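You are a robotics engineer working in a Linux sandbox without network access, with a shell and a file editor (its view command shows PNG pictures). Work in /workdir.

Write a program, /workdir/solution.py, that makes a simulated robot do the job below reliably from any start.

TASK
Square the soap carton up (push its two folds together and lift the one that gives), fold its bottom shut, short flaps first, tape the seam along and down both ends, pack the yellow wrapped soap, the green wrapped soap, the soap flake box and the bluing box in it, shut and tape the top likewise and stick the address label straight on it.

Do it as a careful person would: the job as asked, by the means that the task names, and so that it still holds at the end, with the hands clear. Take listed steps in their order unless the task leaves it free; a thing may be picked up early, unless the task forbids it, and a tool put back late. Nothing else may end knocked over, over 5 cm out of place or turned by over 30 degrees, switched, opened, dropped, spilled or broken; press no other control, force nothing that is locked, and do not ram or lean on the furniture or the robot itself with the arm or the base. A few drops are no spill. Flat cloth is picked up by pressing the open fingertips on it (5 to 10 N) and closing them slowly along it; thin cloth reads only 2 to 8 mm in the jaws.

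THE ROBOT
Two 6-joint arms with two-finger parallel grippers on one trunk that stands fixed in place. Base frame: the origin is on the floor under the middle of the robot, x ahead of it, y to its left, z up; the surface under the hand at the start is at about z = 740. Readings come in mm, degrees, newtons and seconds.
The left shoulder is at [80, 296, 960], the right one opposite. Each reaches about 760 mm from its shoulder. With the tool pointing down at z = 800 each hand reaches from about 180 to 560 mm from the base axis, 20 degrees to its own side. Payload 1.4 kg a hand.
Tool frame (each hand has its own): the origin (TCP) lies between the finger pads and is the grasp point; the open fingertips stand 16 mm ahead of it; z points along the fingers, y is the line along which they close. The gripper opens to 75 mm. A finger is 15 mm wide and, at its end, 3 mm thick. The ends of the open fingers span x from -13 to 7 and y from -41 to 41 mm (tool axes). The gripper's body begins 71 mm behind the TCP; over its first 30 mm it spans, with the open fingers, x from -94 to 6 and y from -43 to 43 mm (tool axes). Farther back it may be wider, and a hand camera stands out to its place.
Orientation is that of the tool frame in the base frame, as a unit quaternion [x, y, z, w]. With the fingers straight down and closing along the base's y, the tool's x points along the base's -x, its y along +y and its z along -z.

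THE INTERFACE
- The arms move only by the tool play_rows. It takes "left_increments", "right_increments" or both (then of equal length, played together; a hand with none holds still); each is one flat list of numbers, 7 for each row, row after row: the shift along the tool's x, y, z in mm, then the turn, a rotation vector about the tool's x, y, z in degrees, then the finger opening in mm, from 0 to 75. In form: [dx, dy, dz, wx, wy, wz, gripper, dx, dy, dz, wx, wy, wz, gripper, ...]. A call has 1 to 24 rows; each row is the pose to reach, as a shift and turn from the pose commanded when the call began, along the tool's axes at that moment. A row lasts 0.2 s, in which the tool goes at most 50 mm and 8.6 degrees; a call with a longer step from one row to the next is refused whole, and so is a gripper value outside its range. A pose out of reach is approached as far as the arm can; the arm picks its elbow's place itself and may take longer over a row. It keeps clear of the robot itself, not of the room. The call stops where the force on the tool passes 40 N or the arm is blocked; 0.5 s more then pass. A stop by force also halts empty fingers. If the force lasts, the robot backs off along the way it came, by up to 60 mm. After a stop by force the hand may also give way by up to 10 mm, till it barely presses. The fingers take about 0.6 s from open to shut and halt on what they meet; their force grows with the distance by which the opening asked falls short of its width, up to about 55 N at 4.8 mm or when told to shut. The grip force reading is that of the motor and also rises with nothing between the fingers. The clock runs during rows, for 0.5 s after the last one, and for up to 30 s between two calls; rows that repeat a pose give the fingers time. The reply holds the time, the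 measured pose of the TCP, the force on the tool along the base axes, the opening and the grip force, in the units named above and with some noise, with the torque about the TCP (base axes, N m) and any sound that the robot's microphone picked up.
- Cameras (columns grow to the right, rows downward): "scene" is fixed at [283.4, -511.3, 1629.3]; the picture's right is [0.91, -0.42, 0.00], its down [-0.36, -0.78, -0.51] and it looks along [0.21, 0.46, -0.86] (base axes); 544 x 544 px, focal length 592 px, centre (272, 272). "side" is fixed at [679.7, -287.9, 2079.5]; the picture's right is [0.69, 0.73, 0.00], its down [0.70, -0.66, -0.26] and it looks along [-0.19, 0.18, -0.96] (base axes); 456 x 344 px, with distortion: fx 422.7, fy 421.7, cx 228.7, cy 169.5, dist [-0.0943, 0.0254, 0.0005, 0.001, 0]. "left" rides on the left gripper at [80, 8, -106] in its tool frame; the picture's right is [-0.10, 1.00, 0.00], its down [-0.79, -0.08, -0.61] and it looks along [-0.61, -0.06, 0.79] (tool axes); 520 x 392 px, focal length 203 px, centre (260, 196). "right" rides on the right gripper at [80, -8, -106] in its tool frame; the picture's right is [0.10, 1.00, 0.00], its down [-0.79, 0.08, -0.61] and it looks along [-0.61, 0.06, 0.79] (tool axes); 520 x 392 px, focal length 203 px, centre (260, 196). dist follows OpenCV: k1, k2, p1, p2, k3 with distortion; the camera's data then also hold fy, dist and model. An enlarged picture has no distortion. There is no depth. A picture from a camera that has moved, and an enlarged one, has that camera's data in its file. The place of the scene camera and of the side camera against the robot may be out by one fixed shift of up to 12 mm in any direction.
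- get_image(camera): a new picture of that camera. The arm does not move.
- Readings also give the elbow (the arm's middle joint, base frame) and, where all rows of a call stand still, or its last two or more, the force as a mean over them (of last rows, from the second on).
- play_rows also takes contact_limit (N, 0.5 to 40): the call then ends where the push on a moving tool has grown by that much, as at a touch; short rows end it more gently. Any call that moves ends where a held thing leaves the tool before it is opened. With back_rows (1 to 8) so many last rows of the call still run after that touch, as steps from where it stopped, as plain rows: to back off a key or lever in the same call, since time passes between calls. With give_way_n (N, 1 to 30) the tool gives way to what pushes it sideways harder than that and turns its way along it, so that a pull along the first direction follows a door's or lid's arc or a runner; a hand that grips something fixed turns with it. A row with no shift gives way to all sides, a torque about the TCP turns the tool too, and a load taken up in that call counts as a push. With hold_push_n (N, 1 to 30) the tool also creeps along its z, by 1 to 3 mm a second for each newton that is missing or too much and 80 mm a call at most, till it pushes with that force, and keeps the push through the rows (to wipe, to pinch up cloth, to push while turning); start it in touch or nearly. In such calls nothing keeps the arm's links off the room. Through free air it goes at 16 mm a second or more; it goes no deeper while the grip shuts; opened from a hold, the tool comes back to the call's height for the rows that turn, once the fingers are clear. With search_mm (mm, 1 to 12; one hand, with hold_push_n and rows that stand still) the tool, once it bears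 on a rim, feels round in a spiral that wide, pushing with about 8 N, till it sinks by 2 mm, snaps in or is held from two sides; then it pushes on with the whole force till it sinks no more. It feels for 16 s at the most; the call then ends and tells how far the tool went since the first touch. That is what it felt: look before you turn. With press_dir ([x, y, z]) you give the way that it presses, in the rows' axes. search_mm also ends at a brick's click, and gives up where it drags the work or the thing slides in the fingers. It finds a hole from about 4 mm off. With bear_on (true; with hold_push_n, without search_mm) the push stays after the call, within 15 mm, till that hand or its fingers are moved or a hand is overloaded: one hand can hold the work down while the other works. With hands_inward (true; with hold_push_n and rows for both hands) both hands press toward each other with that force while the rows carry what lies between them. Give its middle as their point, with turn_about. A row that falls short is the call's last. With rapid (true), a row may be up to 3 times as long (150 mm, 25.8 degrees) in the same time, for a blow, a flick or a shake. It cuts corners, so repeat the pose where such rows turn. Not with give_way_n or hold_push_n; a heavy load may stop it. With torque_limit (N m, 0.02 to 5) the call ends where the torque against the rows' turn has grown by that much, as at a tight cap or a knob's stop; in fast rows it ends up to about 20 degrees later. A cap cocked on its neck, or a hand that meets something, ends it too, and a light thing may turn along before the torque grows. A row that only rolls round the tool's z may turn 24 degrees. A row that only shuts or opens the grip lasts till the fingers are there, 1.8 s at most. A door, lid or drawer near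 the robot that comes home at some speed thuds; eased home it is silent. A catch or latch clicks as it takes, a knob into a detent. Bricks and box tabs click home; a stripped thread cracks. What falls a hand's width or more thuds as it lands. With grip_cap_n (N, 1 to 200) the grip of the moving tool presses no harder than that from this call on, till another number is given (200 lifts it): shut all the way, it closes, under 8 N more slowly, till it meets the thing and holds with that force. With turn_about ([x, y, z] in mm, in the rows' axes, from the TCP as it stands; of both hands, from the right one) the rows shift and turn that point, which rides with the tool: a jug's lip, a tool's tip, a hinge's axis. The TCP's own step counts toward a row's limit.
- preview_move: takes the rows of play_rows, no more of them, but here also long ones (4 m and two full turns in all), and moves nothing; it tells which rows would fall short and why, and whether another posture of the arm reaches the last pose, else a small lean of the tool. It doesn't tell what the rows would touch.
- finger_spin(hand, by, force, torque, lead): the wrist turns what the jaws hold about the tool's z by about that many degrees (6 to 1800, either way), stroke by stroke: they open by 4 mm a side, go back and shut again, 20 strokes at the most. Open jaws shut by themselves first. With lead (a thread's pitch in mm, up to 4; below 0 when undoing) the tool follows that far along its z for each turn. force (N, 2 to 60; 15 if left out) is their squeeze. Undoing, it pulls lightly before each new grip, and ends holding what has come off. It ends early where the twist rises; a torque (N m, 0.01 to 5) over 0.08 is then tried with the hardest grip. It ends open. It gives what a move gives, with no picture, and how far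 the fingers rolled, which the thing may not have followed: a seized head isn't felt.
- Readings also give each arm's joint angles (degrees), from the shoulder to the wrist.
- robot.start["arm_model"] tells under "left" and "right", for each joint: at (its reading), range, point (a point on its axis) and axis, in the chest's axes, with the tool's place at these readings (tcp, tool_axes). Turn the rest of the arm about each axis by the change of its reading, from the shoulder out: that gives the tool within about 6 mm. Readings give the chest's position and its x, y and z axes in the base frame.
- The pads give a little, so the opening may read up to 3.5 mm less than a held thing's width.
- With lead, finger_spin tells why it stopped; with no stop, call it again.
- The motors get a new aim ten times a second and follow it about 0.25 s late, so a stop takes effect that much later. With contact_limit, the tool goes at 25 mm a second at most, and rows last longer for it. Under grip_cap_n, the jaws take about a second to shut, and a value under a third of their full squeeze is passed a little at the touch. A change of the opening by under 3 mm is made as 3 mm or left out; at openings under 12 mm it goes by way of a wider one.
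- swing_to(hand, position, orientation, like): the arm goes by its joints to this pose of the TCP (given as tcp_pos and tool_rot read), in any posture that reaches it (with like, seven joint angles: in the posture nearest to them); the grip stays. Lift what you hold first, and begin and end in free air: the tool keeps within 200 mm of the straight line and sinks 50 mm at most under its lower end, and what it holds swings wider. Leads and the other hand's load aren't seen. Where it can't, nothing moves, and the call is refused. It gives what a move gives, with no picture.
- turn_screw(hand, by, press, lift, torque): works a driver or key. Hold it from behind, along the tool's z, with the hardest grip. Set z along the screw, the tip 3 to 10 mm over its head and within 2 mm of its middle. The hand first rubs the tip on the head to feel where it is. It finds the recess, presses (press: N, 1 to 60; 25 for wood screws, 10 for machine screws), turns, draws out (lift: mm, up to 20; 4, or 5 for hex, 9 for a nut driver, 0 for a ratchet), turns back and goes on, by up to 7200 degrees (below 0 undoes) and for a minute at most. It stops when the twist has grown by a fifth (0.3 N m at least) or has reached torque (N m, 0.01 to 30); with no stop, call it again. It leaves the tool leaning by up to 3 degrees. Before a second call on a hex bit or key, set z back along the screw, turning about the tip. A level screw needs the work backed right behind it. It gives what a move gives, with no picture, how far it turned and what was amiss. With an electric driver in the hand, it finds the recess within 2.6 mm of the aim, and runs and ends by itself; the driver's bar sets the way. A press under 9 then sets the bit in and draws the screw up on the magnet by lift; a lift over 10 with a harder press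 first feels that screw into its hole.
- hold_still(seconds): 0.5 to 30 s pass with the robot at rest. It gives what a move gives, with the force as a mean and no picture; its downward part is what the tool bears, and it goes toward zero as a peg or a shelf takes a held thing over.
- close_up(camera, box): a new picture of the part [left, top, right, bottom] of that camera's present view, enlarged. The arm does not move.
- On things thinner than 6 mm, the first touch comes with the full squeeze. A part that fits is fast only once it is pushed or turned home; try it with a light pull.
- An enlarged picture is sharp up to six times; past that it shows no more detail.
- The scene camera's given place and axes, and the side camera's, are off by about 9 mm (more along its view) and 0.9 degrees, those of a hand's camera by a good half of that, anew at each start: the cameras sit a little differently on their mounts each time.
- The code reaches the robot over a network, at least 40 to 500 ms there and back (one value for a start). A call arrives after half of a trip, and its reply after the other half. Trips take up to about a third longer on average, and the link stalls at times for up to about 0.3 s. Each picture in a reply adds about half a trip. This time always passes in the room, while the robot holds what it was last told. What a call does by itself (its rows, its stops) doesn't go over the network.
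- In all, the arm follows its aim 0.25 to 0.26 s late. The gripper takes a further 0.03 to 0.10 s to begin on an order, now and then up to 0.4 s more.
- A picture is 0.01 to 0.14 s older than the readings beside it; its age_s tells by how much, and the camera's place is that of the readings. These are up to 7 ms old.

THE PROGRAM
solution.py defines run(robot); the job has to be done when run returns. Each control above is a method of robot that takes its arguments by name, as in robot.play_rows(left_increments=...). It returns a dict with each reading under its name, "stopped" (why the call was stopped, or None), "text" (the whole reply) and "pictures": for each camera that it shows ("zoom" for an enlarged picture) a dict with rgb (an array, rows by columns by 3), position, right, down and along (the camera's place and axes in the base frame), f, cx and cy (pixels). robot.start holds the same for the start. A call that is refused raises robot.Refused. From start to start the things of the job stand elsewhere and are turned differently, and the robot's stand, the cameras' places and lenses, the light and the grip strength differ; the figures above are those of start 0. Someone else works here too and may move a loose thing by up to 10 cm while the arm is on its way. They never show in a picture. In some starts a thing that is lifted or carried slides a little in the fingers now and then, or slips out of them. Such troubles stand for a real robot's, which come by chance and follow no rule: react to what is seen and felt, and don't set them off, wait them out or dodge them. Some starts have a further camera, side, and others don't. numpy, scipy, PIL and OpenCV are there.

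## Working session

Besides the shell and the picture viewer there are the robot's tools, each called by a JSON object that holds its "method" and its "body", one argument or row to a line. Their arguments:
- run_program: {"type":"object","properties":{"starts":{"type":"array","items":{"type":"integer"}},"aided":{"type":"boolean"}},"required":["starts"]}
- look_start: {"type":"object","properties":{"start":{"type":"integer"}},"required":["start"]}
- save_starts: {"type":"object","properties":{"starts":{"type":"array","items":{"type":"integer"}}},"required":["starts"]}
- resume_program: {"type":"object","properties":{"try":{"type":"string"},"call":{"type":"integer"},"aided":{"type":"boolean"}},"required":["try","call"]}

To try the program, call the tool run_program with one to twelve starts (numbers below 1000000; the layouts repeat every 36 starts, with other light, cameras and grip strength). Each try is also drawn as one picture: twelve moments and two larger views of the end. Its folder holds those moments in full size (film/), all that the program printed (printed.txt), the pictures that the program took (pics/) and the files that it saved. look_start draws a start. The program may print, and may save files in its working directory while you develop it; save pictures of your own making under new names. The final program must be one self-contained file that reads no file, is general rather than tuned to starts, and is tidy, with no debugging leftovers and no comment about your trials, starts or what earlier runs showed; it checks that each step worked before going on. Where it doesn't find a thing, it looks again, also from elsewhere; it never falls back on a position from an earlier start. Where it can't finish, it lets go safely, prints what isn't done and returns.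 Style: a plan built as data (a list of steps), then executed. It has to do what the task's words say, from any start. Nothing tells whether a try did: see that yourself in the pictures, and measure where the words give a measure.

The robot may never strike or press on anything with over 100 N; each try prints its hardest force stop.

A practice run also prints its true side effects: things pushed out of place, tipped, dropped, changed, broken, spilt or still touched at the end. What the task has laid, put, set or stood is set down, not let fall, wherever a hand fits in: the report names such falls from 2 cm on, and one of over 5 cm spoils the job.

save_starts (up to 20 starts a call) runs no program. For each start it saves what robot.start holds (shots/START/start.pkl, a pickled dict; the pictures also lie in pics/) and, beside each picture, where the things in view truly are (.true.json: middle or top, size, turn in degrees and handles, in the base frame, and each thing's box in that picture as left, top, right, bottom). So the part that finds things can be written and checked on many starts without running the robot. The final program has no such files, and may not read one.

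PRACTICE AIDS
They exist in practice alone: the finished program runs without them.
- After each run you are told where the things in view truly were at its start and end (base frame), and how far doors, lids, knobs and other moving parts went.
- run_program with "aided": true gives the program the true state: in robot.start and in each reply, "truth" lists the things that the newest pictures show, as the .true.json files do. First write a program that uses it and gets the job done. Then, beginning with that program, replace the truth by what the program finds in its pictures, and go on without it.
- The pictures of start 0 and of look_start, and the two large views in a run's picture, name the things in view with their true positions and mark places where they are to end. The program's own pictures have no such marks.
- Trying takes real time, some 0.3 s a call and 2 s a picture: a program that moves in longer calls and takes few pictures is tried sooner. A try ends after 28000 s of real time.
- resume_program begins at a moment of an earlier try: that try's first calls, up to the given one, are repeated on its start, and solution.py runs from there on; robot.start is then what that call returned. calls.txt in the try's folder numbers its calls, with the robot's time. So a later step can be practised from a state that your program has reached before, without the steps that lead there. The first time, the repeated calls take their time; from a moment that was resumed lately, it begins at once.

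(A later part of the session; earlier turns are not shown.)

View /workdir/dev/t.png

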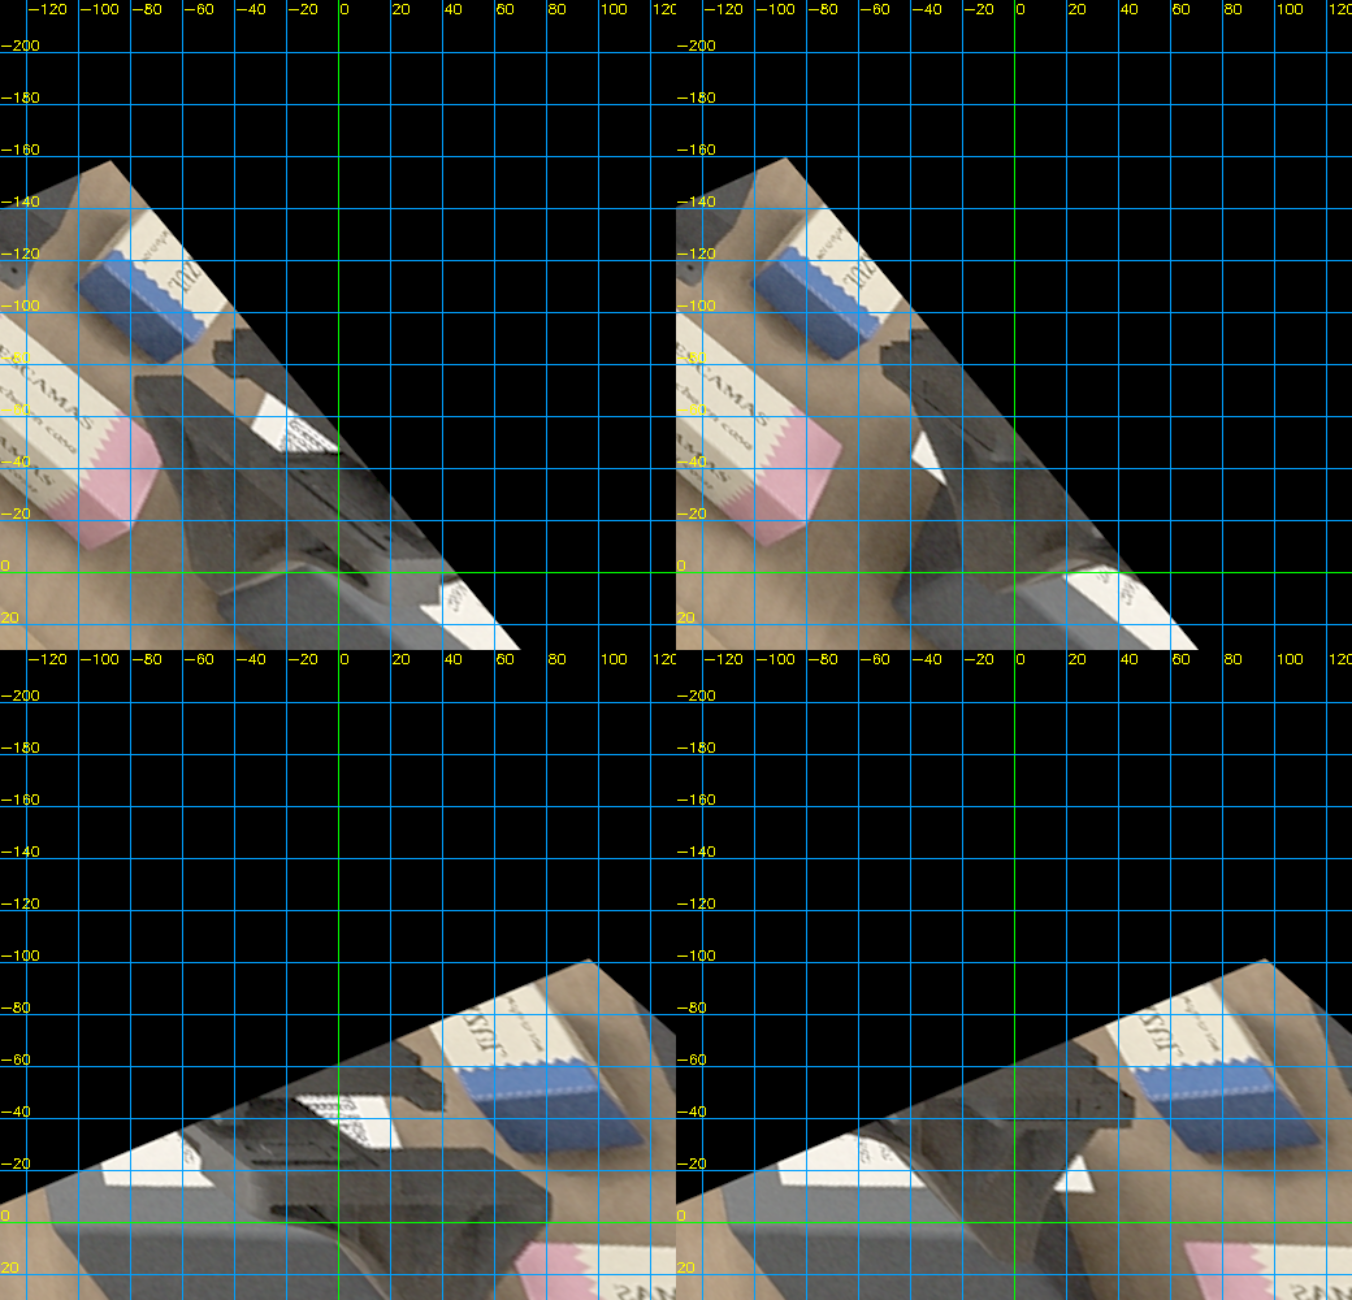

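```bash
cd /workdir && ls -la . src dev && cat mk last
```

```text
.:
total 80
drwxr-xr-x  9 agent agent  4096 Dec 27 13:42 .
drwxr-xr-x 22 root  root   4096 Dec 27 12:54 ..
drwxr-xr-x  2 agent agent  4096 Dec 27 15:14 __pycache__
drwxr-xr-x  3 agent agent  4096 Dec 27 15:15 dev
-rwxr-xr-x  1 agent agent   269 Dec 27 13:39 last
-rwxr-xr-x  1 agent agent   117 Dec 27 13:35 mk
drwxr-xr-x  2 agent agent  4096 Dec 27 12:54 pics
drwxr-xr-x 31 agent agent  4096 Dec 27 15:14 runs
drwxr-xr-x 38 agent agent  4096 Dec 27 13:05 shots
-rw-r--r--  1 agent agent 30709 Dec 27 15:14 solution.py
drwxr-xr-x  2 agent agent  4096 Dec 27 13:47 src
drwxr-xr-x  3 agent agent  4096 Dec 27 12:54 start0

dev:
total 16380
drwxr-xr-x 3 agent agent    4096 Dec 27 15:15 .
drwxr-xr-x 9 agent agent    4096 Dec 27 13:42 ..
-rw-r--r-- 1 agent agent  177893 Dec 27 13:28 007_start0.free
-rw-r--r-- 1 agent agent  500546 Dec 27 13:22 007_start0.trk
-rw-r--r-- 1 agent agent  176109 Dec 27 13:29 007_start21.free
-rw-r--r-- 1 agent agent  476355 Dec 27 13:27 007_start21.trk
-rw-r--r-- 1 agent agent    4708 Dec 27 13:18 ba.py
-rw-r--r-- 1 agent agent    1102 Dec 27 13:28 ba2.py
-rw-r--r-- 1 agent agent    3549 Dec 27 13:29 ba3.py
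-rw-r--r-- 1 agent agent     992 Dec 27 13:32 c1.py
drwxr-xr-x 2 agent agent    4096 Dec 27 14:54 cal
-rw-r--r-- 1 agent agent    5693 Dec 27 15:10 dbg.py
-rw-r--r-- 1 agent agent     878 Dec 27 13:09 e1.py
-rw-r--r-- 1 agent agent    1103 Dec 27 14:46 e10.py
-rw-r--r-- 1 agent agent     816 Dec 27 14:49 e11.py
-rw-r--r-- 1 agent agent    1345 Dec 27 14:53 e12.py
-rw-r--r-- 1 agent agent    2582 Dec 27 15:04 e13.py
-rw-r--r-- 1 agent agent     622 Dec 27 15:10 e14.py
-rw-r--r-- 1 agent agent     789 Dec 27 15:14 e15.py
-rw-r--r-- 1 agent agent     471 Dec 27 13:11 e2.py
-rw-r--r-- 1 agent agent    1065 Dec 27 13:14 e3.py
-rw-r--r-- 1 agent agent     386 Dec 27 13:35 e4.py
-rw-r--r-- 1 agent agent    1016 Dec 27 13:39 e5.py
-rw-r--r-- 1 agent agent     631 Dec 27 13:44 e6.py
-rw-r--r-- 1 agent agent     559 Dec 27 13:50 e7.py
-rw-r--r-- 1 agent agent    1652 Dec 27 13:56 e8.py
-rw-r--r-- 1 agent agent    1989 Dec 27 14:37 e9.py
-rw-r--r-- 1 agent agent    1157 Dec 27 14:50 f1.py
-rw-r--r-- 1 agent agent     813 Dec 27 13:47 g1.py
-rw-r--r-- 1 agent agent     399 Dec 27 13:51 g2.py
-rw-r--r-- 1 agent agent     862 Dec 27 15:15 g3.py
-rw-r--r-- 1 agent agent    4269 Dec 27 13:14 k.py
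-rw-r--r-- 1 agent agent    1043 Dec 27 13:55 k2.py
-rw-r--r-- 1 agent agent     962 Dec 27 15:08 k3.py
-rw-r--r-- 1 agent agent    1178 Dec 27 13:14 kin.py
-rw-r--r-- 1 agent agent     615 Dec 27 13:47 lib.py
-rw-r--r-- 1 agent agent    3091 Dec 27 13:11 lib0.py
-rw-r--r-- 1 agent agent       0 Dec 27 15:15 log.txt
-rw-r--r-- 1 agent agent 4501222 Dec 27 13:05 m0.png
-rw-r--r-- 1 agent agent 4452395 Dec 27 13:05 m1.png
-rw-r--r-- 1 agent agent 4505503 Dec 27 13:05 m2.png
-rw-r--r-- 1 agent agent    1627 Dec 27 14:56 map.py
-rw-r--r-- 1 agent agent     753 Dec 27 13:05 mont.py
-rw-r--r-- 1 agent agent     723 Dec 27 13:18 o1.py
-rw-r--r-- 1 agent agent    2513 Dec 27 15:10 sq.py
-rw-r--r-- 1 agent agent 1130498 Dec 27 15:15 t.png
-rw-r--r-- 1 agent agent  659319 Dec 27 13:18 t2.png
-rw-r--r-- 1 agent agent     828 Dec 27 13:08 tile.py
-rw-r--r-- 1 agent agent    1362 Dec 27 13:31 tips.py
-rw-r--r-- 1 agent agent     795 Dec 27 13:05 truth.py

src:
total 36
drwxr-xr-x 2 agent agent  4096 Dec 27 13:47 .
drwxr-xr-x 9 agent agent  4096 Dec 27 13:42 ..
-rw-r--r-- 1 agent agent  5053 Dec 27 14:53 a_base.py
-rw-r--r-- 1 agent agent 11723 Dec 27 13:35 c_calib.py
-rw-r--r-- 1 agent agent  7451 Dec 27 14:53 d_rig.py
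#!/bin/sh
cd /workdir; cat src/[a-y]_*.py dev/dbg.py "$@" > solution.py; python3 -m py_compile solution.py; date +%T
#!/bin/bash
# usage: last cols size pattern n [start]
cd /workdir; date +%T; R=$(ls -d runs/*_start${5:-*} | tail -1); echo $R; cut -c1-220 $R/log.txt | tail -${N:-60}
[ -n "$1" ] && python3 dev/tile.py $1 $2 $(ls $R/pics/*.png | grep -E "$3" | sort | tail -$4)
exit 0
```

```bash
cd /workdir && cat src/a_base.py src/d_rig.py
```

```text
import cv2
import numpy as np
from scipy.optimize import least_squares
from scipy.spatial.transform import Rotation

HANDS = ("left", "right")
TABLE = 740.0


# ---------------------------------------------------------------- geometry

def vec(*values):
    return np.array(values, float)


def unit(v):
    return np.asarray(v, float) / np.linalg.norm(v)


def turn(rotvec):
    """Rotation matrix (or matrices) of a rotation vector in degrees."""
    return Rotation.from_rotvec(np.radians(rotvec)).as_matrix()


def turn_of(matrix):
    return np.degrees(Rotation.from_matrix(matrix).as_rotvec())


def cos(angle):
    return np.cos(np.radians(angle))


def sin(angle):
    return np.sin(np.radians(angle))


def rx(a):
    return np.array([[1, 0, 0], [0, cos(a), -sin(a)], [0, sin(a), cos(a)]])


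def ry(a):
    return np.array([[cos(a), 0, sin(a)], [0, 1, 0], [-sin(a), 0, cos(a)]])


def rz(a):
    return np.array([[cos(a), -sin(a), 0], [sin(a), cos(a), 0], [0, 0, 1]])


def heading(v):
    return float(np.degrees(np.arctan2(v[1], v[0])))


def wrap(angle, period=360.0):
    return (angle + period / 2) % period - period / 2


def tool_axes(z, x):
    """Tool frame with the fingers along z and its x as near to x as can be."""
    z = unit(z)
    x = unit(np.asarray(x, float) - z * np.dot(z, x))
    return np.column_stack([x, np.cross(z, x), z])


DOWN = ry(180)
UP = vec(0, 0, 1)


class Pose:
    """A place p and axes R; pose @ pose chains, pose(points) maps points."""

    def __init__(self, p=(0, 0, 0), R=np.eye(3)):
        self.p, self.R = np.array(p, float), np.array(R, float)

    def __matmul__(self, other):
        return Pose(self(other.p), self.R @ other.R)

    def __call__(self, points):
        return np.asarray(points, float) @ self.R.T + self.p

    def inv(self):
        return Pose(-self.R.T @ self.p, self.R.T)

    def shifted(self, shift):
        return Pose(self.p + shift, self.R)

    def towards(self, other, share):
        twist = turn_of(self.R.T @ other.R)
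        return Pose(self.p + share * (other.p - self.p), self.R @ turn(share * twist))

    def gap(self, other):
        return np.linalg.norm(other.p - self.p), np.linalg.norm(turn_of(self.R.T @ other.R))


# ---------------------------------------------------------------- the arms

SIDE = {"left": -1, "right": 1}
SAFE_RANGE = np.array([[-100, 120], [-60, 110], [32, 168], [-86, 86], [5, 175], [-116, 116.0]])
UPPER_ARM, FOREARM, WRIST = vec(0, 0, 264), vec(-60, 0, 245), vec(0, 0, 73.9)
WRIST_TO_TCP = vec(44, 0, 166.4)


def arm_base(hand):
    return vec(60, -300 * SIDE[hand], 960)


def arm_frames(hand, q):
    """Frames of upper arm, forearm, wrist link and tool for six joint angles."""
    s = SIDE[hand]
    upper = Pose(arm_base(hand), rz(s * q[0])) @ Pose((20, 0, 0), ry(q[1]))
    fore = upper @ Pose(UPPER_ARM, ry(q[2]))
    wrist = fore @ Pose(FOREARM, ry(q[3]))
    tool = wrist @ Pose(WRIST, rx(s * (q[4] - 90)) @ rz(s * q[5])) @ Pose(WRIST_TO_TCP)
    return upper, fore, wrist, tool


def forward(hand, q):
    return arm_frames(hand, q)[-1]


def inverse(hand, pose):
    """Joint angles for a tool pose; too far away, the elbow angle comes out too small."""
    s = SIDE[hand]
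    centre = pose(-WRIST_TO_TCP) - arm_base(hand)
    yaw = heading(centre)
    local = rz(-yaw) @ pose.R
    lean = np.degrees(np.arcsin(np.clip(-local[1, 2], -1, 1)))
    pitch = wrap(heading(local[[2, 0], 2]) - 135) + 135
    roll = heading(((ry(pitch) @ rx(lean)).T @ local)[:, 0])
    out = np.hypot(centre[0], centre[1]) - 20 - WRIST[2] * sin(pitch)
    up = centre[2] - WRIST[2] * cos(pitch)
    a, b = UPPER_ARM[2], np.linalg.norm(FOREARM)
    bend_cos = (out ** 2 + up ** 2 - a * a - b * b) / (2 * a * b)
    bend = np.degrees(np.arccos(np.clip(bend_cos, -1, 1)))
    shoulder = heading((up, out)) - heading((a + b * cos(bend), b * sin(bend)))
    elbow = bend + heading((FOREARM[2], -FOREARM[0])) - 100 * max(0.0, bend_cos - 1)
    return vec(s * yaw, shoulder, elbow, pitch - shoulder - elbow, 90 + s * lean, s * roll)


def sag(q):
    """How far the joints give under the arm's own weight, beyond their readings."""
    pitch = q[1] + q[2] + q[3]
    hang = 0.9 * sin(pitch) * cos(q[4] - 90) + 0.5 * sin(pitch) - 0.22 * cos(pitch)
    lean = 0.5 * cos(pitch) * -sin(q[4] - 90)
    fore = 3.2 * sin(q[1] + q[2] - 14) + hang
    upper = 8.0 * sin(q[1]) + fore
    return vec(0, 0.04 * upper, 0.04 * fore, 0.45 * hang + 0.14 * np.tanh(hang / 0.05),
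               0.45 * lean + 0.14 * np.tanh(lean / 0.05), 0)


FRICTION = vec(0.22, 0.52, 0.55, 0.38, 0.45, 0.42)
STIFFNESS = vec(80, 80, 80, 10, 10, 10)
TIP = vec(0, 0, 15)


def pushing(hand, pose, force, point=TIP):
    """The pose to command so that the soft arm stands at pose, exerting force at a tool point."""
    q = inverse(hand, pose)
    slopes = np.array([forward(hand, q + d)(point) - forward(hand, q - d)(point) for d in 0.5 * np.eye(6)])
    torques = np.degrees(slopes) @ np.asarray(force, float) / 1000
    return forward(hand, q + np.degrees(torques / STIFFNESS))

# ---------------------------------------------------------------- moving

class Trouble(Exception):
    """A step did not work out."""


def in_steps(start, goals, step, spin):
    """Rows of poses, by hand, through the goals, no more than step mm and spin degrees apart."""
    rows = []
    for goal in goals:
        far, turned = np.max([start[h].gap(goal[h]) for h in goal], axis=0)
        count = max(1, int(np.ceil(max(far / step, turned / spin) - 1e-6)))
        rows += [{h: start[h].towards(goal[h], (i + 1) / count) for h in goal} for i in range(count)]
        start = goal
    return rows


class Rig:
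    """The robot in true coordinates: corrects readings and commands by the calibration."""

    def __init__(self, robot):
        self.robot, self.reply = robot, robot.start
        self.offsets = {h: np.zeros(6) for h in HANDS}
        self.scene_shift = np.zeros(6)
        self.told = {h: self.read(h) for h in HANDS}
        self.aim = {h: self.pose(h) for h in HANDS}
        self.lead = {h: np.zeros(6) for h in HANDS}
        self.led = {h: inverse(h, self.aim[h]) for h in HANDS}
        self.grip = {h: float(np.clip(round(self.opening(h)), 0, 75)) for h in HANDS}
        self.nominal_mounts = {h: Pose((80, -8 * SIDE[h], -106), tool_axes(
            (-0.6097, 0.0597 * SIDE[h], 0.7902), (0.0974 * SIDE[h], 0.9953, 0))) for h in HANDS}
        self.mounts = dict(self.nominal_mounts)

    def read(self, hand):
        return Pose(self.reply[hand + "_tcp_pos"], Rotation.from_quat(self.reply[hand + "_tool_rot"]).as_matrix())

    def opening(self, hand):
        return self.reply[hand + "_opening"]

    def force(self, hand):
        return np.array(self.reply.get(hand + "_mean force", self.reply[hand + "_ft_force"]), float)

    def to_true(self, hand, pose):
        q = inverse(hand, pose)
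        return forward(hand, q + sag(q) + self.offsets[hand])

    def pose(self, hand):
        return self.to_true(hand, self.read(hand))

    def room(self, hand, pose):
        """Degrees that the joints have left to their ends at this pose."""
        q = inverse(hand, pose) - self.offsets[hand]
        return min((q - SAFE_RANGE[:, 0]).min(), (SAFE_RANGE[:, 1] - q).min())

    def adopt(self, calibration):
        self.offsets, self.mounts = calibration["offsets"], calibration["mounts"]
        self.scene_shift = calibration["scene"]
        self.aim = {h: forward(h, self.led[h] + self.offsets[h]) for h in HANDS}

    def look(self, camera, box=None):
        if box is None:
            picture = self.robot.get_image(camera=camera)["pictures"][camera]
        else:
            picture = self.robot.close_up(camera=camera, box=[int(v) for v in box])["pictures"]["zoom"]
        view = View(picture, camera)
        if camera == "scene":
            view.pose = nudged(view.told, self.scene_shift)
            return view
        tool = view.told @ self.nominal_mounts[camera].inv()
        view.joints = inverse(camera, tool)
        view.tool = self.to_true(camera, tool)
        view.pose = view.tool @ self.mounts[camera]
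        if box is None:
            for outline in GRIPPER_OUTLINE:
                cv2.fillPoly(view.free, [np.array(outline)], 0)
        return view

    def command(self, hand, pose):
        """The pose to ask for, with the joints led on by as much as their friction holds them back."""
        q = inverse(hand, pose) - self.offsets[hand]
        self.lead[hand] = np.clip(self.lead[hand] + 2.5 * (q - self.led[hand]), -FRICTION, FRICTION)
        self.led[hand] = q
        return forward(hand, np.clip(q - sag(q) + self.lead[hand], SAFE_RANGE[:, 0], SAFE_RANGE[:, 1]))

    def follow(self, paths, grips=None, step=35.0, spin=7.0, rest=0, **options):
        """Leads one or both hands through lists of poses in step; returns why it stopped, or None."""
        grips = {h: float((grips or {}).get(h, self.grip[h])) for h in paths}
        goals = [{h: path[min(k, len(path) - 1)] for h, path in paths.items()}
                 for k in range(max(len(path) for path in paths.values()))]
        goals = in_steps(self.aim, goals, step, spin)
        rows = in_steps(self.told, [{h: self.command(h, goal[h]) for h in paths} for goal in goals], 49.5, 8.5)
        rows += [rows[-1]] * rest
        self.grip.update(grips)
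        for first in range(0, len(rows), 24):
            chunk, increments = rows[first:first + 24], {}
            for h in paths:
                shifts = [self.told[h].inv() @ row[h] for row in chunk]
                increments[h + "_increments"] = [float(v) for s in shifts for v in (*s.p, *turn_of(s.R), grips[h])]
            self.reply = self.robot.play_rows(**increments, **options)
            stopped = self.reply["stopped"] or next((k for k in self.reply if "out of reach" in k), None)
            if stopped: log('STOP', [l for l in self.reply["text"].split(chr(10)) if not l.startswith(('left_', 'right_', 'chest', 'time')) and 'allow a turn' not in l])  # DEV
            for h in paths:
                self.told[h] = self.read(h) if stopped else chunk[-1][h]
                self.aim[h] = self.pose(h) if stopped else goals[-1][h]
            if stopped:
                return stopped
        return None

    def go(self, hand, *poses, grip=None, **options):
        return self.follow({hand: poses}, None if grip is None else {hand: grip}, **options)

    def joint_path(self, hand, goal, start=None):
        """Poses on the way to a goal along a straight line in joint space."""
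        a, b = inverse(hand, start or self.aim[hand]), inverse(hand, goal)
        count = int(np.abs(b - a).max() / 3) + 1
        fine = [forward(hand, a + (b - a) * i / count) for i in range(count + 1)]
        path = [fine[0]]
        for pose, after in zip(fine[1:], fine[2:]):
            far, turned = path[-1].gap(after)
            if far > 44 or turned > 7.8:
                path.append(pose)
        return path[1:] + [goal]

    def set_grip(self, hand, grip, rest=3, **options):
        return self.go(hand, self.aim[hand], grip=grip, rest=rest, **options)

    def settle(self, hand, goal, within=1.5, tries=3):
        """Moves the command on until the hand itself stands at the goal."""
        for _ in range(tries):
            at = self.pose(hand)
            far, turned = at.gap(goal)
            if far < within and turned < within:
                break
            aim = self.aim[hand]
            self.go(hand, Pose(aim.p + 0.9 * (goal.p - at.p), turn(0.9 * turn_of(goal.R @ at.R.T)) @ aim.R), rest=1)


SURVEY = {"left": [(12, 5, 104, 66, 90, 10), (12, 8, 100, 62, 112, -55), (40, -2, 108, 62, 116, -80),
                   (20, 22, 80, 48, 80, -75), (8, 8, 116, 42, 56, 40), (20, 18, 86, 76, 72, 85)],
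          "right": [(6, 5, 104, 66, 90, 5), (-12, 8, 100, 62, 112, -62), (14, -2, 108, 62, 118, -100),
                    (20, 22, 80, 48, 80, -75), (8, 8, 116, 42, 56, 40), (20, 18, 86, 76, 72, 85)]}


def survey(rig):
    """Both hands look at the table from several postures; calibrates from these views."""
    views = []
    for k in range(6):
        rig.follow({h: rig.joint_path(h, forward(h, SURVEY[h][k])) for h in HANDS}, {h: 75 for h in HANDS},
                   step=45, spin=8, rest=2)
        views += [rig.look(h) for h in HANDS]
        if k == 1:
            views.append(rig.look("scene"))
    calibration = calibrate(views, rig.nominal_mounts)
    rig.adopt(calibration)
    return views, calibration
```

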